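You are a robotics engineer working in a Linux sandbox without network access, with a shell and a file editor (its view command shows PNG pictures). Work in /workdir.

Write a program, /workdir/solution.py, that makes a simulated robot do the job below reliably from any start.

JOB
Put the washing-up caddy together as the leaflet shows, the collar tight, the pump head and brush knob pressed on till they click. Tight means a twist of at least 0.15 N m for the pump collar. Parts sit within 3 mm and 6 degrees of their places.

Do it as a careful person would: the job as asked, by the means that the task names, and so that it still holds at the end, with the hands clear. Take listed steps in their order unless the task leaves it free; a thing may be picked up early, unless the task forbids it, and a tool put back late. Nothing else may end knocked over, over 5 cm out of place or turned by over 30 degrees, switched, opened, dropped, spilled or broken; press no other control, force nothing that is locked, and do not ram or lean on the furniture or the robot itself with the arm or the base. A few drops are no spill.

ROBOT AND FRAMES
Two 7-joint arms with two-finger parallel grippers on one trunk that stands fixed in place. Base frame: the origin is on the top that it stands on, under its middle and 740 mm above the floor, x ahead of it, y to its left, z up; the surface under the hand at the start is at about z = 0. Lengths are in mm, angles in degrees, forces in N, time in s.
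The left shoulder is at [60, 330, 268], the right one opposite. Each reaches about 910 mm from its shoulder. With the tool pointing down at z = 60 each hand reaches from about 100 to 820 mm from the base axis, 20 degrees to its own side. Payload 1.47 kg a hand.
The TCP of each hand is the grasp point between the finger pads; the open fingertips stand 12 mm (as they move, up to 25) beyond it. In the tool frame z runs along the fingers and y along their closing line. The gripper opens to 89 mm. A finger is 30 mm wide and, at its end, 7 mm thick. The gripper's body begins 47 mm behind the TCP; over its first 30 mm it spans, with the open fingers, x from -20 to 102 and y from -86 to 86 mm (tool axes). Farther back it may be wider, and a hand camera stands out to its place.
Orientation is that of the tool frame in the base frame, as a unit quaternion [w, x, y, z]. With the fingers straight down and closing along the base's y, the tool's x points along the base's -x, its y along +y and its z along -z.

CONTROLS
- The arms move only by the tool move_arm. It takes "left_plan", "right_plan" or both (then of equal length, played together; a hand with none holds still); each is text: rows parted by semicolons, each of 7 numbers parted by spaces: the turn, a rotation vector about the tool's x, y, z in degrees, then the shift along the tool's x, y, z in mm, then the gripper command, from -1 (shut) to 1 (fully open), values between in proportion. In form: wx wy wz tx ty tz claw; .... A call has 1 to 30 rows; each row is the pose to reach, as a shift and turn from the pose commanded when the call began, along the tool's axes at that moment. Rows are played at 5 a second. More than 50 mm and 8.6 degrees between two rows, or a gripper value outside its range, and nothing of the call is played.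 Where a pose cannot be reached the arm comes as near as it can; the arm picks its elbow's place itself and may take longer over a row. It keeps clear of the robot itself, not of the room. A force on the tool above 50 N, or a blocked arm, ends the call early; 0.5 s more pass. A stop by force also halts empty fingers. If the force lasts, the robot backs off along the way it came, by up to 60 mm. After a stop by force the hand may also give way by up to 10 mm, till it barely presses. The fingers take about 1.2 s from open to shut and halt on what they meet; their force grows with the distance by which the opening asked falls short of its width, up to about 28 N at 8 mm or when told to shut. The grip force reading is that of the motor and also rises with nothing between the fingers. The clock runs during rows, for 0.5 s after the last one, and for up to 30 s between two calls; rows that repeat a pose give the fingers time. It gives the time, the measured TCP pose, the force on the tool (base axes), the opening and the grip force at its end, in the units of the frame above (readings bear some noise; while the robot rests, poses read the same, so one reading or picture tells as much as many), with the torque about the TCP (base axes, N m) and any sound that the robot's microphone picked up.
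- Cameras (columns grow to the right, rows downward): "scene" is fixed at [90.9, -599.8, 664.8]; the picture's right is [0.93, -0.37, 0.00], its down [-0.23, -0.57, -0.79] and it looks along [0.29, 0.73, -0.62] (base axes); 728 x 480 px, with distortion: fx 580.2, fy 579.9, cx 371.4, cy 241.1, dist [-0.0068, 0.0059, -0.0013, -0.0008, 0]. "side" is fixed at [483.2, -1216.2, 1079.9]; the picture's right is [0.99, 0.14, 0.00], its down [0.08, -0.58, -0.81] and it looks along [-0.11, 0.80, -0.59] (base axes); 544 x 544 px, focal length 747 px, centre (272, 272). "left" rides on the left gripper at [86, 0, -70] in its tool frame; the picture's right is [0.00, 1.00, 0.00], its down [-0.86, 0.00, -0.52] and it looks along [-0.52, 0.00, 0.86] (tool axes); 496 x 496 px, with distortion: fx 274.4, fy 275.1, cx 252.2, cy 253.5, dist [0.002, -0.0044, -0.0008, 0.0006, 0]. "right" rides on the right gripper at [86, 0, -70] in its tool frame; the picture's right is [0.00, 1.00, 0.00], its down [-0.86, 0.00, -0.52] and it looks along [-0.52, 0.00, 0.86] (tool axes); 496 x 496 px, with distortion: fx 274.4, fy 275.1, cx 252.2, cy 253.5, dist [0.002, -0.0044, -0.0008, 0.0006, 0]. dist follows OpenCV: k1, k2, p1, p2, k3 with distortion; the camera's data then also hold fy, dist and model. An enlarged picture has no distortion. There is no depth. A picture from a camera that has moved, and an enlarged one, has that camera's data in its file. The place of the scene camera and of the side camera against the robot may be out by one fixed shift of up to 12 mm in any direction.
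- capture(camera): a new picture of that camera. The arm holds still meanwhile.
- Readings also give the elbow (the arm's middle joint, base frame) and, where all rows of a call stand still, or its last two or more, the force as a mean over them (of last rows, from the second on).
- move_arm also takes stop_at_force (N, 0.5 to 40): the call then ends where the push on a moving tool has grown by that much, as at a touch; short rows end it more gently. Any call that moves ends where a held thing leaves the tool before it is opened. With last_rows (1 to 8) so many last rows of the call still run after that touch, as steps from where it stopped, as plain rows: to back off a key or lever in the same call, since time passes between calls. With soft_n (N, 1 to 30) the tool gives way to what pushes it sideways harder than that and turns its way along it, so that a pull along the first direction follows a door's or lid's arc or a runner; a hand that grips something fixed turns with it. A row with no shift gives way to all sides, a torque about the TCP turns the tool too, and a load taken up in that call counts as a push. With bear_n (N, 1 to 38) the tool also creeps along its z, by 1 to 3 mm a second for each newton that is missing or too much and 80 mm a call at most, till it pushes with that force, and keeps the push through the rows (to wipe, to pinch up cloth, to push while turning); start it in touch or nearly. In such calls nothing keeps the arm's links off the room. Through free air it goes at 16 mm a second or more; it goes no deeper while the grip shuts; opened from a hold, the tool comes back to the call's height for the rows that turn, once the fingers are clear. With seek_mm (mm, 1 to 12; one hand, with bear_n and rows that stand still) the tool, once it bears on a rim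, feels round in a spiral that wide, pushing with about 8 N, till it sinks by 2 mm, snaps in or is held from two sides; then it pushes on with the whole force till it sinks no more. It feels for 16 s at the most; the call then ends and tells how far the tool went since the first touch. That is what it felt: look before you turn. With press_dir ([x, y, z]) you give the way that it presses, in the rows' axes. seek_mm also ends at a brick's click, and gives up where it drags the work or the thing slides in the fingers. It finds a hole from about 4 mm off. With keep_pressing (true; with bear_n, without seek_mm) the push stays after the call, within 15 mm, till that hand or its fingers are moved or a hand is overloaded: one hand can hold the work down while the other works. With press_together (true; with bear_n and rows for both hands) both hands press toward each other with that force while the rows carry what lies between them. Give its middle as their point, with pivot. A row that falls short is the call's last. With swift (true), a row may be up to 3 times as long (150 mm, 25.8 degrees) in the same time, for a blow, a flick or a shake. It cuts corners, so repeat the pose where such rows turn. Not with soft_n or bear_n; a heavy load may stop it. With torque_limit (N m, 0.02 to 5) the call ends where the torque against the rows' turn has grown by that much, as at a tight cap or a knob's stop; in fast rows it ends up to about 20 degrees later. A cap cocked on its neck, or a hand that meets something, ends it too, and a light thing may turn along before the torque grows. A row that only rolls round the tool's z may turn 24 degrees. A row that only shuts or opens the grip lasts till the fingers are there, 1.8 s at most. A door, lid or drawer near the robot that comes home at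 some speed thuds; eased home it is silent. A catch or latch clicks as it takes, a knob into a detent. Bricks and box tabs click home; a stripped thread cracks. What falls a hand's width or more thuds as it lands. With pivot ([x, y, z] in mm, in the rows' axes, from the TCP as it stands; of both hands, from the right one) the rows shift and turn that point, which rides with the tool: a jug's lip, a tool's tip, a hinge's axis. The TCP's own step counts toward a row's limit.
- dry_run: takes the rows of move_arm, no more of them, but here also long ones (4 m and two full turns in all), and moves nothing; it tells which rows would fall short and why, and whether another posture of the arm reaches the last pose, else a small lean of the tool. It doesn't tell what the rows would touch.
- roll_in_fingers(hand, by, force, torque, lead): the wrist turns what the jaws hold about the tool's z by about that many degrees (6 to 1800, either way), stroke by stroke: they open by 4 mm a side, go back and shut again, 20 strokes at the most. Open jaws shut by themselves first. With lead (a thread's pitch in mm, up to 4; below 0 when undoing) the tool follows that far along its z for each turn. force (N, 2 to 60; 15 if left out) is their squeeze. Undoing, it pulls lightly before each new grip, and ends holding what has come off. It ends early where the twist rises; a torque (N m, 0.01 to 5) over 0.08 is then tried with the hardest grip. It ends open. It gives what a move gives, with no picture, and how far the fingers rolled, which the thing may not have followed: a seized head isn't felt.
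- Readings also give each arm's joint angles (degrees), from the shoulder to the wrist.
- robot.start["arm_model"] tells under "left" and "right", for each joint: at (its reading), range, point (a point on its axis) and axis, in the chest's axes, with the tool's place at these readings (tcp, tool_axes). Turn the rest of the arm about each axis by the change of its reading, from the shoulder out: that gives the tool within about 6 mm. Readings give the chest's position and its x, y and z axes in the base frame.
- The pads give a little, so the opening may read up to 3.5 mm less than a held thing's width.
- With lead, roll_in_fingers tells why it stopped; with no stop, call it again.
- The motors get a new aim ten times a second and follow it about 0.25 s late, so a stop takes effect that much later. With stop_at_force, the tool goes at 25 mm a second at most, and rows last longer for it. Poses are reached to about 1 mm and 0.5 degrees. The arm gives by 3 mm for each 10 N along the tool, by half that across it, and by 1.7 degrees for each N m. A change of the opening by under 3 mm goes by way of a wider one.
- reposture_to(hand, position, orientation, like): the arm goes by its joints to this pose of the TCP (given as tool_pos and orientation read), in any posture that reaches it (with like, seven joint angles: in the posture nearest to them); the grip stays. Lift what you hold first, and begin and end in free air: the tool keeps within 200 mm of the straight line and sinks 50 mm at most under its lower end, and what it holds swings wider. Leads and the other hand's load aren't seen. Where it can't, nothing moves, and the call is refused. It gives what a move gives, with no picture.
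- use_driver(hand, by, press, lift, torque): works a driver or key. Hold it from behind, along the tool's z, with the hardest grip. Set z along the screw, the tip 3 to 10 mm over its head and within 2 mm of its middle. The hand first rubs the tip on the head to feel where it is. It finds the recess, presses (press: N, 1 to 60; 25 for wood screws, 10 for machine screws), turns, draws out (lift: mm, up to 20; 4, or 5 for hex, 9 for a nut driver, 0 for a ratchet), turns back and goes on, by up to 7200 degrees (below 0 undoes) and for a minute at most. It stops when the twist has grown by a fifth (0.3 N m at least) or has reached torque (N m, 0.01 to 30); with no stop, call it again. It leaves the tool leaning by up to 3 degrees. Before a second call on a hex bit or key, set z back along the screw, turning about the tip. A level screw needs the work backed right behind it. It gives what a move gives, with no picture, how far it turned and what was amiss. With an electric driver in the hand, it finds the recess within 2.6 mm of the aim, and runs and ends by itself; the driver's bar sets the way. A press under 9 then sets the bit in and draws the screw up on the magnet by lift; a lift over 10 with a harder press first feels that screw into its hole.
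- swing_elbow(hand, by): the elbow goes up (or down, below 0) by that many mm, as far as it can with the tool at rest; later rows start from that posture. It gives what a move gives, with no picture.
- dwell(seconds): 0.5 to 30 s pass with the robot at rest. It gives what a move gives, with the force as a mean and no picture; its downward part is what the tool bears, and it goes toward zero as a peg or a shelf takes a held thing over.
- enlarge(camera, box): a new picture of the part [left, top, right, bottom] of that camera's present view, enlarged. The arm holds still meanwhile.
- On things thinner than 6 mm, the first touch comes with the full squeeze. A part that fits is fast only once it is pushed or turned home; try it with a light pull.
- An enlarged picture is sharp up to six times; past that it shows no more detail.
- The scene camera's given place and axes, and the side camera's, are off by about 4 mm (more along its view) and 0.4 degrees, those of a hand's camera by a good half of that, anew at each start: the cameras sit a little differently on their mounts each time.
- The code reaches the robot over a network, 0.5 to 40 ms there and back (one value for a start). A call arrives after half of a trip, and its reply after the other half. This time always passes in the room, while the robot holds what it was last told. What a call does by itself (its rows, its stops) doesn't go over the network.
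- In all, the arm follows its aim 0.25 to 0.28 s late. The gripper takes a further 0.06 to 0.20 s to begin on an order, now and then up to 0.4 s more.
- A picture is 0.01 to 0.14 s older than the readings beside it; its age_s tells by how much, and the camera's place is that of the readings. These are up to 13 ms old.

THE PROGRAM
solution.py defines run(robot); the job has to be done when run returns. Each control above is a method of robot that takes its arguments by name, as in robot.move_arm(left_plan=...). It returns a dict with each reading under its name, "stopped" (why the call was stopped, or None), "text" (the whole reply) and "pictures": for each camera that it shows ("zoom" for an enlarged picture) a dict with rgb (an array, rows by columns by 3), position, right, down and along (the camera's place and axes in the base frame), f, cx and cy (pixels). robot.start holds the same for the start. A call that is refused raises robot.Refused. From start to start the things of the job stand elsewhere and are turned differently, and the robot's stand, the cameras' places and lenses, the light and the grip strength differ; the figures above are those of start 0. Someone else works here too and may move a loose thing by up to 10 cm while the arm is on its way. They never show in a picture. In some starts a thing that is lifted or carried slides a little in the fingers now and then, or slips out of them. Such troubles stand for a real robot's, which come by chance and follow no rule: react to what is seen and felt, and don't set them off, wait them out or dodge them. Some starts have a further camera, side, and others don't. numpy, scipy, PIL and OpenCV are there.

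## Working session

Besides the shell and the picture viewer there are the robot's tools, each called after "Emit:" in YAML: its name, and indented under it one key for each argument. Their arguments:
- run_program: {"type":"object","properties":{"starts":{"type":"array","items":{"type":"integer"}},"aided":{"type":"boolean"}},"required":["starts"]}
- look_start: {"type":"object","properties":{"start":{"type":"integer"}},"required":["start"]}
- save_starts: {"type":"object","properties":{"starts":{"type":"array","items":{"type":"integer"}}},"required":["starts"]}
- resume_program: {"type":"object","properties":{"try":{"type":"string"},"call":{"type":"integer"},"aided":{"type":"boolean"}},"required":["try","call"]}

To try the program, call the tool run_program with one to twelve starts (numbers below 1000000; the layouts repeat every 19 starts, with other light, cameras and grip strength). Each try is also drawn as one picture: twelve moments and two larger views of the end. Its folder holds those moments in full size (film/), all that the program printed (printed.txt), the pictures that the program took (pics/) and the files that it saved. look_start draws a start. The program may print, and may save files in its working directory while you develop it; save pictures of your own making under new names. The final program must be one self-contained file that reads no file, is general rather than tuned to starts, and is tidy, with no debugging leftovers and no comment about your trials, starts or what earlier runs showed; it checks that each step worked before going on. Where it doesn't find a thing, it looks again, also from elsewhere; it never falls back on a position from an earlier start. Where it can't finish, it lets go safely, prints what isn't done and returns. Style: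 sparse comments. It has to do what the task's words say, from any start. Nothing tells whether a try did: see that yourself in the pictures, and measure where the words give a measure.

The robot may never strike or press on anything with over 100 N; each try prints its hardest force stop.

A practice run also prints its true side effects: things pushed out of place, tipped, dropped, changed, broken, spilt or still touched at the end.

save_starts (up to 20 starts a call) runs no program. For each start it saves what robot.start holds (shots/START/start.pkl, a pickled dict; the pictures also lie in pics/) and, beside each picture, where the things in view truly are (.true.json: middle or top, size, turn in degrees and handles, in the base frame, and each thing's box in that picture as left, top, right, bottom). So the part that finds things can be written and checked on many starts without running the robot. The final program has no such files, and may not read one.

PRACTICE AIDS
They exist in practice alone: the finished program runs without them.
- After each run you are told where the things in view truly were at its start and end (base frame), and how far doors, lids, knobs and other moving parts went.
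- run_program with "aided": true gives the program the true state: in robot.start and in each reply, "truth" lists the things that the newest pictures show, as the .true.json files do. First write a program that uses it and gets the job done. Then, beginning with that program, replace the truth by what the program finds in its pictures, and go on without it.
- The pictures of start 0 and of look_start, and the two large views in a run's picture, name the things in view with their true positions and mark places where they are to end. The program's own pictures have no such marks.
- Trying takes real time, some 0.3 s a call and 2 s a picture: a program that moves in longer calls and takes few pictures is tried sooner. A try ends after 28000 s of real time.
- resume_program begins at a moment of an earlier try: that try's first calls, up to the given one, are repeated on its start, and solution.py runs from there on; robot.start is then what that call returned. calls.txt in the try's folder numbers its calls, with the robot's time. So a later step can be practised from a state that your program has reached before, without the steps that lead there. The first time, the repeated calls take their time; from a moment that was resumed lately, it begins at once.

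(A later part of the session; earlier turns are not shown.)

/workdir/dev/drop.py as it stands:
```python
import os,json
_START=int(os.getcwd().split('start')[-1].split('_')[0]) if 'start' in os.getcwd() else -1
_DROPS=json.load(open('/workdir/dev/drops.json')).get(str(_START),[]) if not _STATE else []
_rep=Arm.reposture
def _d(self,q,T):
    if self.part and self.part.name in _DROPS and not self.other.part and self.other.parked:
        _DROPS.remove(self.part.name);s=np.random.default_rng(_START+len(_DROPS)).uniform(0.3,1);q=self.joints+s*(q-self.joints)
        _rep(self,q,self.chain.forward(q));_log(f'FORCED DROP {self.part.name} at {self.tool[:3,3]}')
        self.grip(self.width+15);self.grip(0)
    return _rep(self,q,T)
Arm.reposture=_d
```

Emit:
run_program:
  starts: [62,63,64,65,66,67]
  aided: true

```text
start 62: the program ran to its end; ended at 613 s after 255 calls; force stops 0; side effects: none; picture: runs/036_start62/film.png
truly, at the start (base frame, mm): caddy base middle [301.0, -26.0, 18.0], turned 120.0 degrees; square soap bottle middle [352.0, 273.0, 62.0], turned 58.0 degrees; soap pump middle [410.0, 180.0, 74.0], turned -90.0 degrees; sponge grate middle [281.0, -255.0, 40.0], turned -91.0 degrees; brush head middle [361.0, -216.0, 44.0], turned -91.0 degrees; cloth rail middle [426.0, -257.0, 67.0], turned -1.0 degrees; pump collar middle [275.0, 348.0, 9.0], turned -135.0 degrees; pump head middle [333.0, 137.0, 26.0], turned 0.0 degrees; brush knob middle [360.0, -296.0, 43.0], turned -91.0 degrees; rail packing middle [346.0, -256.0, 12.0], turned -91.0 degrees; pump packing middle [355.0, 220.0, 24.0], turned -90.0 degrees; leaflet middle [591.0, -8.0, 133.0], turned -87.0 degrees; yellow baby t-shirt middle [423.0, -479.0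, 23.0], its own corners (two of the hem, then the upper outer ends) [[479.0, -528.0, 35.0], [327.0, -530.0, 2.0], [409.0, -384.0, 1.0], [498.0, -511.0, 27.0]], the middle of its top edge [490.0, -525.0, 2.0], 25% lying open; red baby t-shirt middle [423.0, 467.0, 20.0], its own corners (two of the hem, then the upper outer ends) [[379.0, 488.0, 1.0], [411.0, 484.0, 2.0], [361.0, 497.0, 3.0], [454.0, 413.0, 1.0]], the middle of its top edge [430.0, 536.0, 2.0], 28% lying open
truly, at the end (base frame, mm): caddy base middle [301.0, -26.0, 18.0], turned 120.0 degrees; square soap bottle middle [349.0, -90.0, 59.0], turned 120.0 degrees; soap pump middle [399.0, -76.0, 8.0], turned -150.0 degrees; sponge grate middle [281.0, -255.0, 40.0], turned -91.0 degrees; brush head middle [361.0, -216.0, 44.0], turned -91.0 degrees; cloth rail middle [426.0, -257.0, 67.0], turned -1.0 degrees; pump collar middle [275.0, 348.0, 9.0], turned -135.0 degrees; pump head middle [334.0, 137.0, 26.0], turned 0.0 degrees; brush knob middle [360.0, -296.0, 43.0], turned -91.0 degrees; yellow baby t-shirt middle [423.0, -479.0, 23.0], its own corners (two of the hem, then the upper outer ends) [[479.0, -528.0, 35.0], [327.0, -530.0, 2.0], [409.0, -384.0, 1.0], [498.0, -511.0, 27.0]], the middle of its top edge [490.0, -525.0, 2.0], 25% lying open; red baby t-shirt middle [423.0, 467.0, 20.0], its own corners (two of the hem, then the upper outer ends) [[379.0, 488.0, 1.0], [411.0, 484.0, 2.0], [361.0, 497.0, 3.0], [454.0, 413.0, 1.0]], the middle of its top edge [430.0, 536.0, 2.0], 28% lying open; rail packing middle [346.0, -256.0, 12.0], turned -91.0 degrees
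Trying again: the bottle slipped out of the fingers
Trying again: the pump slipped out of the fingers
Trying again: there is no way to grasp the pump
Trying again: there is no way to grasp the pump
Trying again: there is no way to grasp the pump
Trying again: there is no way to grasp the pump
Trying again: there is no way to grasp the pump
Trying again: there is no way to grasp the pump
Trying again: there is no way to grasp the pump
Trying again: there is no way to grasp the pump
Trying again: there is no way to grasp the pump
Trying again: there is no way to grasp the pump
Trying again: there is no way to grasp the pump
Not done: pump, collar, pump head, grate, brush head, knob, rail

start 63: the program ran to its end; ended at 1014 s after 574 calls; force stops 0; side effects: none; picture: runs/036_start63/film.png
truly, at the start (base frame, mm): caddy base middle [361.0, 84.0, 18.0], turned 94.0 degrees; square soap bottle middle [149.0, 424.0, 53.0], turned -67.0 degrees; soap pump middle [336.0, 289.0, 74.0], turned -98.0 degrees; sponge grate middle [197.0, -95.0, 40.0], turned -177.0 degrees; brush head middle [286.0, -120.0, 44.0], turned -21.0 degrees; cloth rail middle [355.0, -146.0, 67.0], turned 2.0 degrees; pump collar middle [183.0, 204.0, 9.0], turned 160.0 degrees; pump head middle [388.0, 249.0, 12.0], turned -167.0 degrees; brush knob middle [322.0, -204.0, 43.0], turned -77.0 degrees; red baby t-shirt middle [373.0, 567.0, 20.0], its own corners (two of the hem, then the upper outer ends) [[329.0, 588.0, 1.0], [361.0, 584.0, 2.0], [311.0, 597.0, 3.0], [403.0, 513.0, 1.0]], the middle of its top edge [380.0, 636.0, 2.0], 28% lying open; rail packing middle [275.0, -150.0, 12.0], turned -88.0 degrees; leaflet middle [557.0, 65.0, 133.0], turned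 -90.0 degrees; pump packing middle [287.0, 336.0, 24.0], turned -98.0 degrees; yellow baby t-shirt middle [373.0, -379.0, 23.0], its own corners (two of the hem, then the upper outer ends) [[429.0, -428.0, 35.0], [277.0, -430.0, 2.0], [359.0, -284.0, 1.0], [448.0, -411.0, 27.0]], the middle of its top edge [440.0, -425.0, 2.0], 25% lying open
truly, at the end (base frame, mm): caddy base middle [361.0, 84.0, 18.0], turned 94.0 degrees; square soap bottle middle [375.0, 5.0, 59.0], turned -176.0 degrees; soap pump middle [375.0, 5.0, 77.0], turned -124.0 degrees; sponge grate middle [370.0, 84.0, 37.0], turned -86.0 degrees; brush head middle [365.0, 164.0, 43.0], turned -4.0 degrees; cloth rail middle [206.0, 59.0, 3.0], turned 178.0 degrees; pump collar middle [375.0, 5.0, 103.0], turned -135.0 degrees; pump head middle [375.0, 15.0, 136.0], turned 92.0 degrees; brush knob middle [365.0, 164.0, 73.0], turned -44.0 degrees; red baby t-shirt middle [373.0, 567.0, 20.0], its own corners (two of the hem, then the upper outer ends) [[329.0, 588.0, 1.0], [361.0, 585.0, 2.0], [311.0, 597.0, 3.0], [403.0, 513.0, 1.0]], the middle of its top edge [380.0, 636.0, 2.0], 28% lying open; yellow baby t-shirt middle [373.0, -379.0, 23.0], its own corners (two of the hem, then the upper outer ends) [[429.0, -428.0, 35.0], [277.0, -430.0, 2.0], [359.0, -284.0, 1.0], [448.0, -411.0, 27.0]], the middle of its top edge [440.0, -425.0, 2.0], 25% lying open; pump packing middle [287.0, 336.0, 24.0], turned -98.0 degrees
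Trying again: the bottle slipped out of the fingers
Trying again: the bottle has shifted in the fingers
Trying again: the pump head slipped out of the fingers
Trying again: the rail slipped out of the fingers
Trying again: the rail slipped out of the fingers
Trying again: the rail slipped out of the fingers
Trying again: the fingers did not close on the part
Trying again: the left arm finds no way to its work
Trying again: the left arm finds no way to its work
Trying again: the left arm finds no way to its work
Trying again: the left arm finds no way to its work
Trying again: the left arm finds no way to its work
Trying again: the left arm finds no way to its work
Trying again: the left arm finds no way to its work
Trying again: the left arm finds no way to its work
Trying again: the left arm finds no way to its work
Trying again: the left arm finds no way to its work
Trying again: the left arm finds no way to its work
Trying again: the left arm finds no way to its work
Not done: rail

start 64: the program ran to its end; ended at 940 s after 482 calls; force stops 0; side effects: none; picture: runs/036_start64/film.png
truly, at the start (base frame, mm): caddy base middle [354.0, 26.0, 18.0], turned -106.0 degrees; square soap bottle middle [517.0, 332.0, 53.0], turned -41.0 degrees; soap pump middle [428.0, 233.0, 74.0], turned -86.0 degrees; sponge grate middle [243.0, -219.0, 40.0], turned -86.0 degrees; brush head middle [320.0, -173.0, 44.0], turned -86.0 degrees; cloth rail middle [388.0, -208.0, 67.0], turned 4.0 degrees; pump collar middle [361.0, 277.0, 23.0], turned -165.0 degrees; pump head middle [219.0, 334.0, 12.0], turned -177.0 degrees; brush knob middle [339.0, -237.0, 43.0], turned 39.0 degrees; leaflet middle [593.0, -79.0, 133.0], turned -90.0 degrees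; rail packing middle [308.0, -214.0, 12.0], turned -86.0 degrees; pump packing middle [370.0, 269.0, 24.0], turned -86.0 degrees; yellow baby t-shirt middle [423.0, -429.0, 23.0], its own corners (two of the hem, then the upper outer ends) [[479.0, -478.0, 35.0], [327.0, -480.0, 2.0], [409.0, -334.0, 1.0], [498.0, -461.0, 27.0]], the middle of its top edge [490.0, -475.0, 2.0], 25% lying open
truly, at the end (base frame, mm): caddy base middle [354.0, 26.0, 18.0], turned -106.0 degrees; square soap bottle middle [368.0, 105.0, 59.0], turned 74.0 degrees; soap pump middle [368.0, 105.0, 77.0], turned -122.0 degrees; sponge grate middle [346.0, 29.0, 37.0], turned -106.0 degrees; brush head middle [323.0, -47.0, 43.0], turned 4.0 degrees; cloth rail middle [384.0, -13.0, 76.0], turned -16.0 degrees; pump collar middle [368.0, 105.0, 103.0], turned -33.0 degrees; pump head middle [365.0, 96.0, 136.0], turned -106.0 degrees; brush knob middle [323.0, -47.0, 73.0], turned 37.0 degrees; red baby t-shirt middle [423.0, 517.0, 20.0], its own corners (two of the hem, then the upper outer ends) [[379.0, 538.0, 1.0], [411.0, 534.0, 2.0], [361.0, 547.0, 3.0], [453.0, 463.0, 1.0]], the middle of its top edge [430.0, 586.0, 2.0], 28% lying open; yellow baby t-shirt middle [423.0, -429.0, 23.0], its own corners (two of the hem, then the upper outer ends) [[479.0, -478.0, 35.0], [327.0, -480.0, 2.0], [409.0, -334.0, 1.0], [498.0, -461.0, 27.0]], the middle of its top edge [490.0, -475.0, 2.0], 25% lying open; pump packing middle [370.0, 268.0, 24.0], turned -86.0 degrees
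Trying again: the bottle slipped out of the fingers
Trying again: the pump lies differently
Trying again: the collar slipped out of the fingers
Trying again: the fingers did not close on the part
Trying again: the brush head slipped out of the fingers
Trying again: the rail slipped out of the fingers
The caddy is put together.

start 65: the program ran to its end; ended at 780 s after 411 calls; force stops 0; side effects: none; picture: runs/036_start65/film.png
truly, at the start (base frame, mm): caddy base middle [209.0, -93.0, 18.0], turned -3.0 degrees; square soap bottle middle [212.0, 185.0, 48.0], turned -4.0 degrees; soap pump middle [431.0, 131.0, 74.0], turned -91.0 degrees; sponge grate middle [251.0, -307.0, 40.0], turned -97.0 degrees; brush head middle [335.0, -278.0, 44.0], turned -97.0 degrees; cloth rail middle [394.0, -325.0, 67.0], turned -7.0 degrees; pump collar middle [507.0, 276.0, 9.0], turned 41.0 degrees; pump head middle [451.0, -15.0, 12.0], turned -178.0 degrees; brush knob middle [313.0, -380.0, 43.0], turned 34.0 degrees; rail packing middle [315.0, -315.0, 12.0], turned -97.0 degrees; pump packing middle [376.0, 172.0, 24.0], turned -91.0 degrees; leaflet middle [603.0, -136.0, 133.0], turned -90.0 degrees; yellow baby t-shirt middle [423.0, -529.0, 23.0], its own corners (two of the hem, then the upper outer ends) [[479.0, -578.0, 35.0], [327.0, -580.0, 2.0], [409.0, -434.0, 1.0], [498.0, -561.0, 27.0]], the middle of its top edge [490.0, -575.0, 2.0], 25% lying open
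truly, at the end (base frame, mm): caddy base middle [209.0, -93.0, 18.0], turned -3.0 degrees; square soap bottle middle [128.0, -97.0, 59.0], turned -93.0 degrees; soap pump middle [129.0, -98.0, 77.0], turned -110.0 degrees; sponge grate middle [209.0, -102.0, 37.0], turned 177.0 degrees; brush head middle [289.0, -105.0, 43.0], turned -102.0 degrees; cloth rail middle [241.0, -57.0, 76.0], turned 87.0 degrees; pump collar middle [128.0, -97.0, 103.0], turned 80.0 degrees; pump head middle [138.0, -98.0, 136.0], turned -3.0 degrees; brush knob middle [289.0, -105.0, 73.0], turned 30.0 degrees; yellow baby t-shirt middle [423.0, -529.0, 23.0], its own corners (two of the hem, then the upper outer ends) [[479.0, -578.0, 35.0], [327.0, -580.0, 2.0], [409.0, -434.0, 1.0], [498.0, -561.0, 27.0]], the middle of its top edge [490.0, -575.0, 2.0], 25% lying open; red baby t-shirt middle [423.0, 417.0, 20.0], its own corners (two of the hem, then the upper outer ends) [[379.0, 438.0, 1.0], [411.0, 434.0, 2.0], [361.0, 447.0, 3.0], [454.0, 363.0, 1.0]], the middle of its top edge [430.0, 486.0, 2.0], 28% lying open; rail packing middle [315.0, -315.0, 12.0], turned -97.0 degrees
Trying again: the bottle slipped out of the fingers
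Trying again: the pump head slipped out of the fingers
Trying again: the grate slipped out of the fingers
The caddy is put together.

start 66: the program ran to its end; ended at 1054 s after 473 calls; force stops 0; side effects: none; picture: runs/036_start66/film.png
truly, at the start (base frame, mm): caddy base middle [275.0, -31.0, 18.0], turned -131.0 degrees; square soap bottle middle [195.0, 248.0, 48.0], turned 170.0 degrees; soap pump middle [394.0, 177.0, 74.0], turned -90.0 degrees; sponge grate middle [297.0, -279.0, 40.0], turned -93.0 degrees; brush head middle [340.0, -200.0, 44.0], turned -4.0 degrees; cloth rail middle [442.0, -262.0, 67.0], turned -2.0 degrees; pump collar middle [442.0, -18.0, 9.0], turned 158.0 degrees; pump head middle [385.0, 323.0, 12.0], turned 176.0 degrees; brush knob middle [372.0, -314.0, 43.0], turned -109.0 degrees; rail packing middle [362.0, -260.0, 12.0], turned -92.0 degrees; leaflet middle [595.0, -128.0, 133.0], turned -89.0 degrees; pump packing middle [338.0, 217.0, 24.0], turned -90.0 degrees; yellow baby t-shirt middle [423.0, -479.0, 23.0], its own corners (two of the hem, then the upper outer ends) [[479.0, -528.0, 35.0], [327.0, -530.0, 2.0], [409.0, -384.0, 1.0], [498.0, -511.0, 27.0]], the middle of its top edge [490.0, -525.0, 2.0], 25% lying open
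truly, at the end (base frame, mm): caddy base middle [275.0, -31.0, 18.0], turned -130.0 degrees; square soap bottle middle [320.0, 36.0, 59.0], turned 140.0 degrees; soap pump middle [319.0, 37.0, 77.0], turned 38.0 degrees; sponge grate middle [267.0, -25.0, 37.0], turned 49.0 degrees; brush head middle [217.0, -87.0, 43.0], turned -47.0 degrees; cloth rail middle [284.0, -78.0, 76.0], turned -41.0 degrees; pump collar middle [320.0, 36.0, 103.0], turned 39.0 degrees; pump head middle [313.0, 29.0, 136.0], turned -130.0 degrees; brush knob middle [217.0, -87.0, 73.0], turned -129.0 degrees; yellow baby t-shirt middle [423.0, -479.0, 23.0], its own corners (two of the hem, then the upper outer ends) [[479.0, -528.0, 35.0], [327.0, -530.0, 2.0], [409.0, -384.0, 1.0], [498.0, -511.0, 27.0]], the middle of its top edge [490.0, -525.0, 2.0], 25% lying open; red baby t-shirt middle [423.0, 467.0, 20.0], its own corners (two of the hem, then the upper outer ends) [[379.0, 488.0, 1.0], [411.0, 484.0, 2.0], [361.0, 497.0, 3.0], [454.0, 413.0, 1.0]], the middle of its top edge [430.0, 536.0, 2.0], 28% lying open; rail packing middle [362.0, -260.0, 12.0], turned -92.0 degrees
Trying again: the pump slipped out of the fingers
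Trying again: the collar slipped out of the fingers
Trying again: the knob slipped out of the fingers
The caddy is put together.

start 67: the program ran to its end; ended at 577 s after 263 calls; force stops 0; side effects: none; picture: runs/036_start67/film.png
truly, at the start (base frame, mm): caddy base middle [232.0, 126.0, 18.0], turned 177.0 degrees; square soap bottle middle [532.0, 473.0, 26.0], turned 29.0 degrees; soap pump middle [402.0, 325.0, 74.0], turned -85.0 degrees; sponge grate middle [253.0, -148.0, 40.0], turned 92.0 degrees; brush head middle [336.0, -80.0, 44.0], turned -86.0 degrees; cloth rail middle [404.0, -116.0, 67.0], turned 4.0 degrees; pump collar middle [338.0, 308.0, 23.0], turned -177.0 degrees; pump head middle [390.0, 440.0, 26.0], turned 82.0 degrees; brush knob middle [342.0, -160.0, 43.0], turned -86.0 degrees; leaflet middle [584.0, 155.0, 133.0], turned -91.0 degrees; rail packing middle [324.0, -121.0, 12.0], turned -86.0 degrees; red baby t-shirt middle [423.0, 617.0, 20.0], its own corners (two of the hem, then the upper outer ends) [[379.0, 638.0, 1.0], [411.0, 634.0, 2.0], [361.0, 647.0, 3.0], [454.0, 563.0, 1.0]], the middle of its top edge [431.0, 686.0, 2.0], 28% lying open; pump packing middle [344.0, 360.0, 24.0], turned -85.0 degrees; yellow baby t-shirt middle [423.0, -330.0, 23.0], its own corners (two of the hem, then the upper outer ends) [[479.0, -378.0, 35.0], [327.0, -380.0, 2.0], [409.0, -234.0, 1.0], [498.0, -361.0, 27.0]], the middle of its top edge [489.0, -375.0, 2.0], 25% lying open
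truly, at the end (base frame, mm): caddy base middle [232.0, 126.0, 18.0], turned 177.0 degrees; square soap bottle middle [313.0, 130.0, 59.0], turned 177.0 degrees; soap pump middle [340.0, 267.0, 8.0], turned 99.0 degrees; sponge grate middle [253.0, -148.0, 40.0], turned 92.0 degrees; brush head middle [336.0, -80.0, 44.0], turned -86.0 degrees; cloth rail middle [404.0, -116.0, 67.0], turned 4.0 degrees; pump collar middle [338.0, 308.0, 23.0], turned -177.0 degrees; pump head middle [390.0, 440.0, 26.0], turned 82.0 degrees; brush knob middle [342.0, -160.0, 43.0], turned -86.0 degrees; red baby t-shirt middle [423.0, 617.0, 20.0], its own corners (two of the hem, then the upper outer ends) [[379.0, 638.0, 1.0], [411.0, 634.0, 2.0], [361.0, 647.0, 3.0], [454.0, 563.0, 1.0]], the middle of its top edge [431.0, 686.0, 2.0], 28% lying open; pump packing middle [344.0, 360.0, 24.0], turned -85.0 degrees; yellow baby t-shirt middle [423.0, -330.0, 23.0], its own corners (two of the hem, then the upper outer ends) [[479.0, -378.0, 35.0], [327.0, -380.0, 2.0], [409.0, -234.0, 1.0], [498.0, -361.0, 27.0]], the middle of its top edge [489.0, -375.0, 2.0], 25% lying open
Trying again: the bottle slipped out of the fingers
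Trying again: the bottle has shifted in the fingers
Trying again: the pump slipped out of the fingers
Trying again: there is no way to grasp the pump
Trying again: there is no way to grasp the pump
Trying again: there is no way to grasp the pump
Trying again: there is no way to grasp the pump
Trying again: there is no way to grasp the pump
Trying again: there is no way to grasp the pump
Trying again: there is no way to grasp the pump
Trying again: there is no way to grasp the pump
Trying again: there is no way to grasp the pump
Trying again: there is no way to grasp the pump
Trying again: there is no way to grasp the pump
Not done: pump, collar, pump head, grate, brush head, knob, rail
```

```bash
cd /workdir && ls && wc -l src/*.py && cat buildf.sh build.sh buildd.sh && ls runs | tail -20
```

```text
build.sh
buildd.sh
buildf.sh
dev
last.sh
mont.py
pics
runs
shots
solution.py
src
start0
v
   125 src/10_geom.py
    85 src/20_kin.py
   127 src/25_solid.py
    99 src/30_mesh.py
   146 src/40_things.py
   257 src/50_vision.py
   226 src/55_scene.py
   315 src/60_arm.py
   235 src/65_plan.py
   177 src/70_rig.py
   363 src/80_job.py
  2155 total
#!/bin/sh
# final build: the sources without the debugging notes
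cd /workdir && cat src/*.py | grep -v "^ *note(" | sed 's/ as refusal:/:/' > solution.py
python -c "import ast;ast.parse(open('solution.py').read())"
#!/bin/sh
# build.sh [state.pkl]: debug build, optionally resuming from a saved state
cd /workdir && cat src/*.py dev/note.py > solution.py
[ -n "$1" ] && python -c "
import base64,zlib,sys
print('_STATE=pickle.loads(zlib.decompress(base64.b64decode(%r)))'%base64.b64encode(zlib.compress(open('$1','rb').read())).decode())" >> solution.py
python -c "import ast;ast.parse(open('solution.py').read())"
#!/bin/sh
cd /workdir && ./build.sh && cat dev/drop.py >> solution.py
033_start48
033_start49
034_start50
034_start51
034_start52
034_start53
034_start54
034_start55
035_start56
035_start57
035_start58
035_start59
035_start60
035_start61
036_start62
036_start63
036_start64
036_start65
036_start66
036_start67
```

```bash
cd /workdir && cat src/40_things.py
```

```text
# ---------------------------------------------------------------- things

class Thing:
    """A rigid thing, with z up from its foot.

    period: the turn about z after which it looks the same, 0 if it is round.
    tint: its colour against the table's, as in View.tinted; mark: where that shows, if not at its middle.
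    rests: the directions that may point up when it lies still, each with how deep it then sits in its support.
    """

    def __init__(self, name, mesh, solids, period=360, tint=None, mark=None, rests=((Z, 0),)):
        self.name, self.mesh, self.solids, self.period, self.rests = name, mesh, solids, period, rests
        self.tint, self.mark = tint, mesh.middle if mark is None else mark
        self.pose = None
        self.sure = self.fitted = self.clicks = False

    @property
    def middle(self):
        return apply(self.pose, self.mesh.middle)

    @property
    def twins(self):
        return turn(Z, np.arange(0, 360, self.period or 15))

    def nearest_twin(self, T, like):
        R = T[:3, :3].T @ like[:3, :3]
        spin = np.degrees(np.arctan2(R[1, 0] - R[0, 1], R[0, 0] + R[1, 1]))
        return T @ turn(Z, spin - wrap(spin, self.period) if self.period else spin)


class Part(Thing):
    """A thing to be fitted.

    seat: where it belongs, in the base's frame. parent: what it goes into or onto.
    entry: how far it goes in; snug: how much of that is a close fit, if not all.
    holds: lines on it that the pads may take between them, as (width, one end, other end, closing directions).
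    handles: the like, good for lifting it but not for fitting it. flat: whether the pads lie on flat faces.
    push: the force that takes it home. thread: how far it is then screwed down.
    """

    def __init__(self, *shape, seat, parent, entry, holds, handles=(), flat=False, snug=None, push=12, thread=0,
                 **looks):
        super().__init__(*shape, **looks)
        self.seat, self.parent, self.entry, self.snug = seat, parent, entry, snug or entry
        self.holds, self.handles, self.flat, self.push, self.thread = holds, handles, flat, push, thread
        self.clicks, self.fast = push >= CLICK, False


TEAL, AMBER = (-0.38, -0.32, 0.13, -1.2, 1.0), (0.4, 0.42, 0.36, -1.4, 0.6)
BLACK, BRIGHT = (-0.18, -0.28, 0.13, -3.0, -0.1), (-0.18, -0.27, 0.13, -0.7, 2.0)
CLOTHS = (0.54, -0.22, 0.16, -2.0, 1.0), (-0.01, 0.6, 0.2, -2.0, 1.0)
ROW = -9.3
PUMP_HOLE = np.array([40, 55.5, 18])
CLICK = 22


def slab(half_x, half_y, low, high, at=(0, 0)):
    return [at[0] - half_x, at[1] - half_y, low], [at[0] + half_x, at[1] + half_y, high]


def make_base():
    pieces, solids = [block(*slab(117.5, 52, 0, 35), 2, 2, top=False)], Solids()
    for x, half_x, half_y, floor, low, high in ((-80, 26.65, 26.65, 11, -117.5, -47), (0, 41.9, 30.9, 21, -47, 47),
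                                                (80, 25.75, 25.75, 23, 47, 117.5)):
        rim = outline((high - low) / 2, 52, 0, 35) + (low + high) / 2 * X
        pieces.append(loft([np.clip(rim, [-115.5, -50, 0], [115.5, 50, 35])]
                           + [outline(half_x, half_y, 0, z) + [x, ROW, 0] for z in (35, floor)], bottom=False))
        solids += (box([low, -52, 0], [high, 52, floor]) + box([low, -52, 0], [x - half_x, 52, 35])
                   + box([x + half_x, -52, 0], [high, 52, 35]) + box([low, -52, 0], [high, ROW - half_y, 35])
                   + box([low, ROW + half_y, 0], [high, 52, 35]))
    holes = [rot(Z, np.arange(0, 360, 30)) @ [3.2, 0, 35] + [x, 37.7, 0] for x in (-35, 95)]
    return Thing('base', Mesh(*pieces, marks=holes), solids, tint=TEAL)


def make_fixtures():
    easel = np.array([[0, -96, 0], [0, 96, 0], [0, 60, 265]])
    face = box([-210, 0, 0], [210, 30, length(easel[2] - easel[0])]).at(pose(easel[0], align(Z, easel[2] - easel[0])))
    leaflet = Thing('leaflet', Mesh(loft([easel - 210 * X, easel + 210 * X])),
                    face + box([-210, -60, 0], [210, 96, 60]) + box([-210, -10, 0], [210, 96, 145])
                    + box([-210, 60, 0], [210, 96, 265]))
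    card, stand, thick = slab(85, 110, 0, 14), slab(19, 19, 14, 48, PUMP_HOLE), slab(85, 110, 0, 24)
    return (make_base(), leaflet, Thing('pump packing', Mesh(block(*card), block(*stand)), box(*card) + box(*stand)),
            Thing('rail packing', Mesh(block(*thick)), box(*thick), period=180))


def make_parts(base):
    """The parts in the leaflet's order."""
    body = slab(25.7, 25.7, 0, 82)
    neck = lathe([(11.8, 82), (11.8, 96), (9.1, 96), (8.3, 94.5), (8.3, 82.5)])
    bottle = Part('bottle', Mesh(block(*body, 2.8, 2.8), neck), box(*body, 2.8) + drum(12, 82, 96),
                  period=90, tint=AMBER, rests=[(Z, 0), (X, 0)], seat=pose([-80, ROW, 11]), parent=base, entry=24,
                  flat=True, holds=[(51.4, 52 * Z, 79 * Z, [Y]), (51.4, 25 * Z, 52 * Z, [Y])],
                  handles=[(51.4, 3 * Z, 25 * Z, [Y])])

    profile = [(2.6, 0), (2.6, 54.7), (7.4, 62.4), (7.4, 86), (11, 86), (11, 88.6), (6.05, 88.6), (6.05, 104),
               (3.45, 104), (3.45, 111), (2.3, 112.5)]
    pump = Part('pump', Mesh(lathe(profile)), drum(2.6, 0, 55) + drum(7.4, 55, 86) + drum(11, 86, 88.6)
                + drum(6.05, 88.6, 104) + drum(3.45, 104, 112.5),
                period=0, tint=BLACK, mark=100 * Z, rests=[(Z, 30), ((1, 0, 0.1), 0)], seat=pose([-80, ROW, 21]),
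                parent=bottle, entry=86, snug=26, holds=[(12.1, 90 * Z, 104 * Z, [Y]), (14.8, 63 * Z, 84 * Z, [Y])])

    profile = [(6.76, 15), (12.5, 15), (12.5, 1), (13.5, 0), (16.1, 0), (16.1, 17), (6.76, 17), (6.76, 15)]
    collar = Part('collar', Mesh(lathe(profile, closed=False)), drum(16.1, 0, 17),
                  period=0, tint=BLACK, rests=[(Z, 0), (-Z, 0), (X, 0)], seat=pose([-80, ROW, 103]), parent=pump,
                  entry=31, snug=7, push=0, thread=8, holds=[(32.2, 0 * Z, 17 * Z, [Y])])

    profile = [(3.7, 8), (3.7, 1), (4.9, 0), (8.45, 0), (8.45, 8.8), (11, 11.9), (11, 20.8), (8.9, 23)]
    spout, around = ([9, -3.1, 14.9], [29.7, 3.1, 19.8]), rot(Z, np.arange(15, 360, 30)) @ Y
    head = Part('pump head', Mesh(lathe(profile), block(*spout)), drum(8.45, 0, 10) + drum(11, 10, 23) + box(*spout),
                tint=BLACK, mark=12 * Z,
                rests=[(Z, 0), (-Z, 0), *[((-0.29, y, z), 0) for y in (1, -1) for z in (0, 0.22)]],
                seat=pose([-80, ROW, 125.2]), parent=pump, entry=9, push=CLICK,
                holds=[(22, 11.9 * Z, 20.8 * Z, around), (16.9, 0 * Z, 8.8 * Z, around)],
                handles=[(4.9, [13, 0, 17.3], [29, 0, 17.3], [Z])])

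    fins = [([-32.5, -23.8, x - 1.3], [-1, 23.8, x + 1.3], 5.5) for x in (-34, 0, 34)]
    runners = [slab(41, 2.7, 0, 4.8, (0, y)) for y in (-27.3, 27.3)]
    grate = Part('grate', Mesh(*[block(*fin) @ rot(Y, 90).T for fin in fins], *[block(*runner) for runner in runners]),
                 joined([box(*fin).at(turn(Y, 90)) for fin in fins] + [box(*runner) for runner in runners]),
                 period=180, tint=BRIGHT, rests=[(Z, 0), (-Z, 0), ((0, 1, -0.28), 0), ((1, 0, -0.2), 0)],
                 seat=pose([0, ROW, 21]), parent=base, entry=14, snug=8, flat=True,
                 holds=[(2.6, 12 * Z, 32 * Z, [X]), (2.6, [34, 0, 12], [34, 0, 32], [X, -X]),
                        (70.6, 12 * Z, 32 * Z, [X])],
                 handles=[(60, [15, 0, 2.4], [41, 0, 2.4], [Y, -Y])])

    profile = [(25, 0), (22.6, 18), (23.5, 18), (23.5, 28.7), (22.3, 31), (5.95, 31), (5.95, 38.4), (4.9, 40)]
    brush = Part('brush head', Mesh(lathe(profile)),
                 drum(25, 0, 6) + drum(24.2, 6, 11) + drum(23.5, 11, 31) + drum(6, 31, 40),
                 period=0, rests=[(Z, 0), ((1, 0, -0.05), 0), ((0.5, 0, -1), 0)], seat=pose([80, ROW, 23]),
                 parent=base, entry=12, holds=[(47, 18 * Z, 29 * Z, [Y])])

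    profile = [(13, 0), (13, 8), (11, 12), (18, 17.1), (18, 28.1), (13.9, 34.2), (6, 37)]
    knob = Part('knob', Mesh(lathe(profile), crease=60), drum(13, 0, 11) + drum(18, 11, 32) + drum(14, 32, 37),
                period=0, rests=[(Z, 0), ((1, 0, 0.3), 0), (X, 0), ((1, 0, -0.67), 0), (-Z, 0)],
                seat=pose([80, ROW, 54]), parent=brush, entry=9, push=CLICK,
                holds=[(36, 17 * Z, 28 * Z, [Y])], handles=[(26, 0 * Z, 8 * Z, [Y])])

    half = np.array([65 * Y] + [[0, 51.4, 109.1] + rot(X, a) @ Y * 13.6 for a in range(0, 91, 18)])
    bar = np.array([[0, -12, 122.7], [0, 12, 122.7]])
    rail = Part('rail', Mesh(tube(np.vstack([half, half[::-1] * [1, -1, 1]]), 3)),
                rod(*bar * [1, 5, 1], 3) + rod([0, 65, 3], [0, 65, 120], 3) + rod([0, -65, 3], [0, -65, 120], 3),
                period=180, rests=[(Z, 20), (X, 0)], seat=pose([30, 37.7, 12.5], rot(Z, 90)), parent=base, entry=22,
                holds=[(6, *bar, rot(Y, np.arange(-90, 91, 30)) @ X)], handles=[(6, [0, 65, 60], [0, 65, 84], [Y, -Y])])
    return [bottle, pump, collar, head, grate, brush, knob, rail]
```

```bash
cd /workdir && cat src/80_job.py
```

```text
# ---------------------------------------------------------------- the job

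TIGHT = 0.25
PECKS = np.vstack([np.zeros((2, 3)), rot(Z, np.arange(6) * 137) @ X * np.linspace(0.7, 1.5, 6)[:, None]])


class Job(Rig):
    def planner(self, part):
        return Planner(self, part, self.scene.seat(part) @ part.twins)

    @staticmethod
    def come_near(reach):
        """Brings a hand to the start of its straight way in."""
        arm = reach.arm
        arm.other.park()
        if not arm.part:
            arm.grip(reach.opening)
        if not arm.travel(reach.posture, reach.before):
            arm.shun(reach.posture)
            raise Trouble(f'the {arm.hand} arm finds no way to its work')

    def close_on(self, reach, T):
        """Brings the open fingers round the part, which is at T, and shuts them."""
        arm, tool = reach.arm, T @ reach.grasp.tool
        try:
            arm.go(backed(tool, 32), 12)
            arm.feel_to(tool, 4)
        except Trouble:
            arm.shun(reach.posture)
            raise
        arm.grip(0)
        if abs(arm.width - reach.grasp.width) > min(4, reach.grasp.width / 2):
            arm.grip(reach.opening)
            raise Trouble('the fingers did not close on the part')

    def take(self, part, reach):
        """Takes hold of a part that lies still, after a last look at it."""
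        arm, planned = reach.arm, part.pose
        self.come_near(reach)
        view = arm.picture(part.middle, 2 * part.mesh.radius + 30)
        offsets = lattice(steps(5, 1.25), steps(5, 1.25), [0])
        score, T = track(part, planned, [view], self.scene.others(part), offsets, 1.25,
                         about(part.middle, rot(Z, steps(6, 3))), RESTING)
        note('take', part, score, T, views=[view])
        part.sure = False
        if score < SEEN:
            raise Trouble(f'the {part.name} is not where it was')
        part.pose = part.nearest_twin(T, planned)
        off, turned = gap(part.pose @ reach.grasp.tool, planned @ reach.grasp.tool)
        if off > 3 + min(self.setbacks, 3) or turned > 5:
            part.sure = True
            raise Trouble(f'the {part.name} lies differently')
        self.close_on(reach, part.pose)

    def pick(self, part):
        planner = self.planner(part)
        reach = planner.first()
        if not reach:
            part.sure = False
            raise Trouble(f'there is no way to grasp the {part.name}')
        note('pick', part, reach.grasp.cost, reach.before, reach=reach)
        self.take(part, reach)
        arm = reach.arm
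        arm.hold(part, reach.grasp)
        arm.go(way_out(arm.load(), shifted(arm.aim, 40 * Z), planner.things + planner.cloths), 6)

    def measure_grasp(self, arm, views):
        """Finds how the part sits in the fingers now."""
        part, tool, others = arm.part, arm.tool, self.scene.others()
        expected, pads = tool @ arm.grasp, apply(tool, (tip_reach(arm.width) - 8) * Z)
        stiffness = FREE.copy()
        stiffness[3:, 3:] += 400 * part.flat * (np.eye(3) - np.outer(tool[:3, 1], tool[:3, 1]))
        spins = steps(20 * (part.period == 360), 5)
        for slide, step, swings, rolls in ((3, 1.0, steps(6, 3), [0]),
                                           (16, 2.0, steps(42, 6), steps(20 * (not part.flat), 10))):
            turns = about(pads, (rot(tool[:3, 1], swings)[:, None] @ rot(tool[:3, 2], rolls)).reshape(-1, 3, 3))
            if step < 2:
                turns = (turns[:, None] @ expected @ turn(Z, spins) @ inv(expected)).reshape(-1, 4, 4)
            offsets = lattice(steps(slide, step), steps(2, step), steps(slide, step)) @ tool[:3, :3].T
            score, T = track(part, expected, views, others, offsets, step, turns, stiffness)
            if score > PLAIN:
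                break
        note('in hand', part, score, T, views=views, was=expected)
        if score > SEEN:
            arm.grasp = inv(tool) @ part.nearest_twin(T, expected)
        return score > SEEN

    def hand_over(self, giver):
        part, taker = giver.part, giver.other
        taker.park()
        posture, reach = self.planner(part).meeting(giver, giver.held)
        if not reach or not giver.travel(posture):
            return False
        note('hand over', part, reach.grasp.cost, reach.before, reach=reach)
        planned = giver.grasp
        self.come_near(reach)
        middle = apply(giver.tool @ planned, part.mesh.middle)
        if not self.measure_grasp(giver, [arm.picture(middle, 2 * part.mesh.radius + 40) for arm in self.arms]):
            return False
        off, turned = gap(planned @ reach.grasp.tool, giver.grasp @ reach.grasp.tool)
        if off > 3 or turned > 4:
            raise Trouble(f'the {part.name} has shifted in the fingers')
        self.close_on(reach, giver.tool @ giver.grasp)
        giver.let_go(min(giver.held_width + 14, 89))
        taker.hold(part, reach.grasp)
        giver.go(backed(giver.aim, 60), 8)
        return True

    def put_down(self, arm):
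        """Lays what the hand holds on a free spot of the table."""
        part = arm.part
        taken = self.scene.solids() + self.scene.cloths + STAND + arm.column + arm.other.column
        spots = lattice(np.arange(180, 500, 30), steps(480, 30), [0])
        room = drum(1, 1, 100).at(pose(spots)).clearance(taken, part.mesh.radius + 40)
        spots = spots[np.argsort(0.05 * length(spots - [300, 200 * arm.side, 0]) - room)[:8]]
        depth = max(tip_reach(arm.width), apply(arm.grasp, part.mesh.vertices)[:, 2].max())
        tool = shifted(pose(R=DOWN), (depth + 5) * Z - DOWN @ apply(arm.grasp, part.mesh.middle) * [1, 1, 0])
        goals = pose(spots[:, None], rot(Z, np.arange(0, 360, 45))).reshape(-1, 4, 4) @ tool @ arm.grasp
        goals = goals[part.solids.at(goals).clearance(taken) > 8]
        reach = Planner(self, part, goals).placing(arm, arm.held)
        if not reach:
            raise Trouble(f'there is no room to put the {part.name} down')
        self.come_near(reach)
        arm.press(shifted(reach.grasp.tool, -12 * Z), 5, 4)
        arm.let_go(min(arm.held_width + 20, 89))
        arm.go(backed(arm.aim, STANDOFF), 10)

    def watch(self, arm, part, lift):
        """Pictures from both hands of a part that is that far over its seat, and of what is under it."""
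        middle = apply(self.scene.seat(part), (part.entry + lift) / 2 * Z)
        size = max(2 * part.mesh.radius + 40, part.entry + lift + 50, 110 * (part.parent is self.scene.base))
        return [each.picture(middle + 0.3 * part.mesh.middle[2] * Z, size) for each in (arm, arm.other)]

    def aim(self, arm):
        """Measures the part in the hand and what it goes into; gives the tool's pose with the part in its seat."""
        part, scene = arm.part, self.scene
        parent, views = part.parent, self.watch(arm, part, part.entry + HOVER)
        part.pose, part.sure = arm.tool @ arm.grasp, True
        score, T = track(parent, parent.pose, views, scene.others(parent), lattice(steps(4, 1), steps(4, 1), [0]), 1.0,
                         stiffness=RESTING + np.diag([0, 0, 0, 0, 0, 60]))
        part.sure = False
        note('parent', parent, score, T, views=views, was=parent.pose)
        self.doubts = 0 if score > SEEN else self.doubts + 1
        if self.doubts:
            if self.doubts % 2 or parent is scene.base:
                scene.base.sure = False
            else:
                self.verify(parent)
            raise Trouble(f'the {parent.name} is not where it was')
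        scene.put(parent, parent.nearest_twin(T, parent.pose))
        if self.measure_grasp(arm, views):
            return part.nearest_twin(scene.seat(part), arm.tool @ arm.grasp) @ inv(arm.grasp)
        return None

    @staticmethod
    def insert(arm, tool):
        """Lowers the held part into its seat and pushes it home. Tells whether it went in."""
        part = arm.part

        def short():
            return arm.tool[2, 3] - tool[2, 3]

        arm.feel_to(shifted(tool, (part.entry + 5) * Z), 4)
        for count, spot in enumerate(shifted(tool, PECKS)):
            if count:
                arm.move(shifted(spot, (short() + (1 if part.clicks else 3)) * Z), 2)
            arm.press(shifted(spot, -4 * Z), 2, 4)
            note('lowered', part, short(), arm.tool, was=tool)
            stuck = not part.fast if part.clicks else 1 < short() < part.snug - 2
            if stuck and part.push:
                arm.push(short(), part.push)
                note('pushed', part, short(), arm.tool, was=tool)
            if part.fast or short() < part.snug / 2:
                return True
        return False

    def oversee(self, arm, tool):
        """Brings the free hand's camera to where it sees the held part over its seat."""
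        part, helper, seat = arm.part, arm.other, self.scene.seat(arm.part)
        points = np.vstack([outer_points(part, shifted(seat, lift * Z)) for lift in (part.entry, part.entry + HOVER)])
        points = points[points[:, 2] < seat[2, 3] + part.entry + HOVER + 25]
        work = (tool, backed(tool, STANDOFF), shifted(arm.tool, 60 * Z))
        spare = joined(arm.body(arm.chain.follow(arm.joints, T)) for T in work).grown(8)
        helper.grip(89)
        if not self.look(helper, points, [part.parent], [apply(arm.tool, CAMERA[:3, 3])], elevation=33, spare=spare):
            helper.park()

    def place(self, arm, reach):
        part, tool = arm.part, reach.grasp.tool
        self.come_near(reach)
        for attempt in range(3):
            arm.feel_to(shifted(tool, (part.entry + HOVER) * Z), 6)
            if attempt == 0:
                self.oversee(arm, tool)
            planned, tool = tool, self.aim(arm)
            if tool is None:
                self.withdraw(arm)
                return self.put_down(arm)
            if np.greater(gap(tool, planned), (4, 4)).any():
                return self.withdraw(arm)
            if self.insert(arm, tool):
                arm.let_go(reach.opening)
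                arm.go(backed(arm.aim, STANDOFF), 8)
                self.verify(part, self.watch(arm, part, 0))
                return self.verify(part) if self.need(part) == self.pick else None
        self.withdraw(arm)
        self.put_down(arm)
        raise Trouble(f'the {part.name} does not go in')

    def verify(self, part, views=None):
        """Notes how a part lies in its seat."""
        part.fitted = part.sure = False
        size = 2 * part.mesh.radius + 40
        if not views:
            views = self.inspect(outer_points(part, part.pose), size, [part], elevation=40, distance=max(200, size))
        score, T = self.scene.on_seat(part, views)
        note('verify', part, score, T, views=views, was=self.scene.seat(part))
        if score < SEEN:
            raise Trouble(f'the {part.name} is not in its seat')
        self.scene.put(part, T)

    def take_from_above(self, part):
        """Grips a seated part about its axis, to turn it."""
        upright = next(grasp for grasp in grasps(part) if grasp.tool[2, 2] < -0.999 and length(grasp.tool[:2, 3]) < 0.1
                       and grasp.tool[2, 3] - tip_reach(grasp.width) > 2.5)
        part.pose = pose(part.pose[:3, 3], rot(Z, heading(part.pose[:3, 0])))
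        reach = min(self.planner(part).picks(upright, self.arms), key=lambda reach: reach.cost, default=None)
        if not reach:
            raise Trouble(f'neither hand reaches the {part.name}')
        self.take(part, reach)
        return reach.arm

    def leave(self, arm, part):
        arm.grip(part.holds[0][0] + 20)
        arm.go(backed(arm.aim, STANDOFF), 10)
        self.verify(part)

    def tighten(self, collar):
        arm = self.take_from_above(collar)
        start = arm.tool[2, 3]
        for _ in range(3):
            reply = arm.call(None, 'roll_in_fingers', hand=arm.hand, by=720, force=15, torque=TIGHT, lead=3)
            note('rolled', collar, start - arm.tool[2, 3], arm.tool, text=reply['stopped'])
            if reply['stopped']:
                break
        collar.pose = shifted(collar.pose, (arm.tool[2, 3] - start) * Z)
        collar.fast = 'torque' in str(reply['stopped'])
        self.leave(arm, collar)

    def press_home(self, part):
        """Turns a part that is on its stem the right way, and presses it down."""
        arm = self.take_from_above(part)
        _, over, _, askew = self.misfit(part)
        if abs(askew) > 2:
            change = about(part.pose[:3, 3], rot(Z, np.clip(-askew, -60, 60)))
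            arm.move(change @ arm.aim, 6, torque_limit=0.3)
            note('turned', part, askew, arm.tool, text=str(self.reading['stopped']) + str(arm.read('torque')))
        if over > 1 or not part.fast:
            arm.push(over, 30)
            note('pushed', part, over, arm.tool)
        part.fast = True
        self.leave(arm, part)

    def withdraw(self, arm):
        obstacles = self.obstacles(arm)
        if arm.load().at(arm.tool).clearance(obstacles) < MARGIN:
            ways = (Z,) if arm.part else (-arm.tool[:3, 2], Z)
            arm.move(way_out(arm.load(), arm.tool, obstacles, ways), 8)

    def misfit(self, part):
        """How far a part is beside and over its place, how far it leans, and how far it is turned."""
        seat = self.scene.seat(part)
        T = part.nearest_twin(part.pose, seat)
        off = inv(seat) @ T
        return length(off[:2, 3]), off[2, 3] + part.thread, angle(off[:3, 2], Z), heading(off[:3, 0])

    def carry(self, arm):
        reach = arm.firm and self.planner(arm.part).placing(arm, arm.held)
        if reach:
            self.place(arm, reach)
        elif not self.hand_over(arm):
            self.withdraw(arm.other)
            self.put_down(arm)

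    def need(self, part):
        """The step that a part needs next if no hand holds it."""
        beside, over, lean, askew = self.misfit(part)
        on = beside < 7 and lean < 6 and over < 2.4 + part.thread + part.clicks * part.entry
        if on and part.thread and not (part.fast and over < 2.4):
            return self.tighten
        if on and part.clicks and not (part.fast and over < 1.8 and abs(askew) < 4):
            return self.press_home
        return self.scene.fit if on and abs(askew) < 5 else self.pick

    def advance(self):
        """Does the next thing that brings the first unfitted part toward its seat."""
        scene = self.scene
        part = next(part for part in scene.parts if not part.fitted)
        holder = next((arm for arm in self.arms if arm.part), None)
        held = holder and holder.part
        missing = [thing for thing in (scene.base, *scene.parts) if not thing.sure and thing is not held]
        if missing:
            self.locate(missing[0])
        elif part is held:
            self.carry(holder)
        elif held and self.need(part) != scene.fit:
            self.put_down(holder)
        else:
            self.need(part)(part)

    def persist(self, action, done, tries):
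        self.setbacks = 0
        for _ in range(tries):
            if done():
                return True
            try:
                action()
            except (Trouble, self.robot.Refused) as trouble:
                print(f'Trying again: {trouble}')
                self.setbacks += 1
                self.recover()
        return done()

    def recover(self):
        for arm in sorted(2 * self.arms, key=lambda arm: arm.part is not None):
            try:
                self.withdraw(arm)
            except (Trouble, self.robot.Refused) as trouble:
                print(f'While drawing back: {trouble}')

    def fit(self, part):
        return self.persist(self.advance, lambda: part.fitted, 24)

    def assemble(self):
        """Fits the parts in their order, and sees at the end that those pressed on have stayed on."""
        parts = self.scene.parts
        if self.persist(self.take_stock, lambda: parts[-1].sure, 3) and all(map(self.fit, parts)):
            for part in parts:
                if part.clicks:
                    self.persist(lambda: self.verify(part), lambda: False, 1)
                    self.fit(part)

    def finish(self):
        self.recover()
        for thing in self.scene.things:
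            thing.sure = thing.pose is not None and all(arm.part is not thing for arm in self.arms)
        for arm in self.arms:
            self.persist(lambda: self.put_down(arm), lambda: not arm.part, 2)
        for arm in self.arms:
            self.persist(arm.park, lambda: arm.parked, 2)


def run(robot):
    job = Job(robot)
    try:
        job.assemble()
    except Exception as reason:
        print(f'Stopping: {reason!r}')
    job.finish()
    missing = [part.name for part in job.scene.parts if not part.fitted]
    print(f'Not done: {", ".join(missing)}' if missing else 'The caddy is put together.')
```

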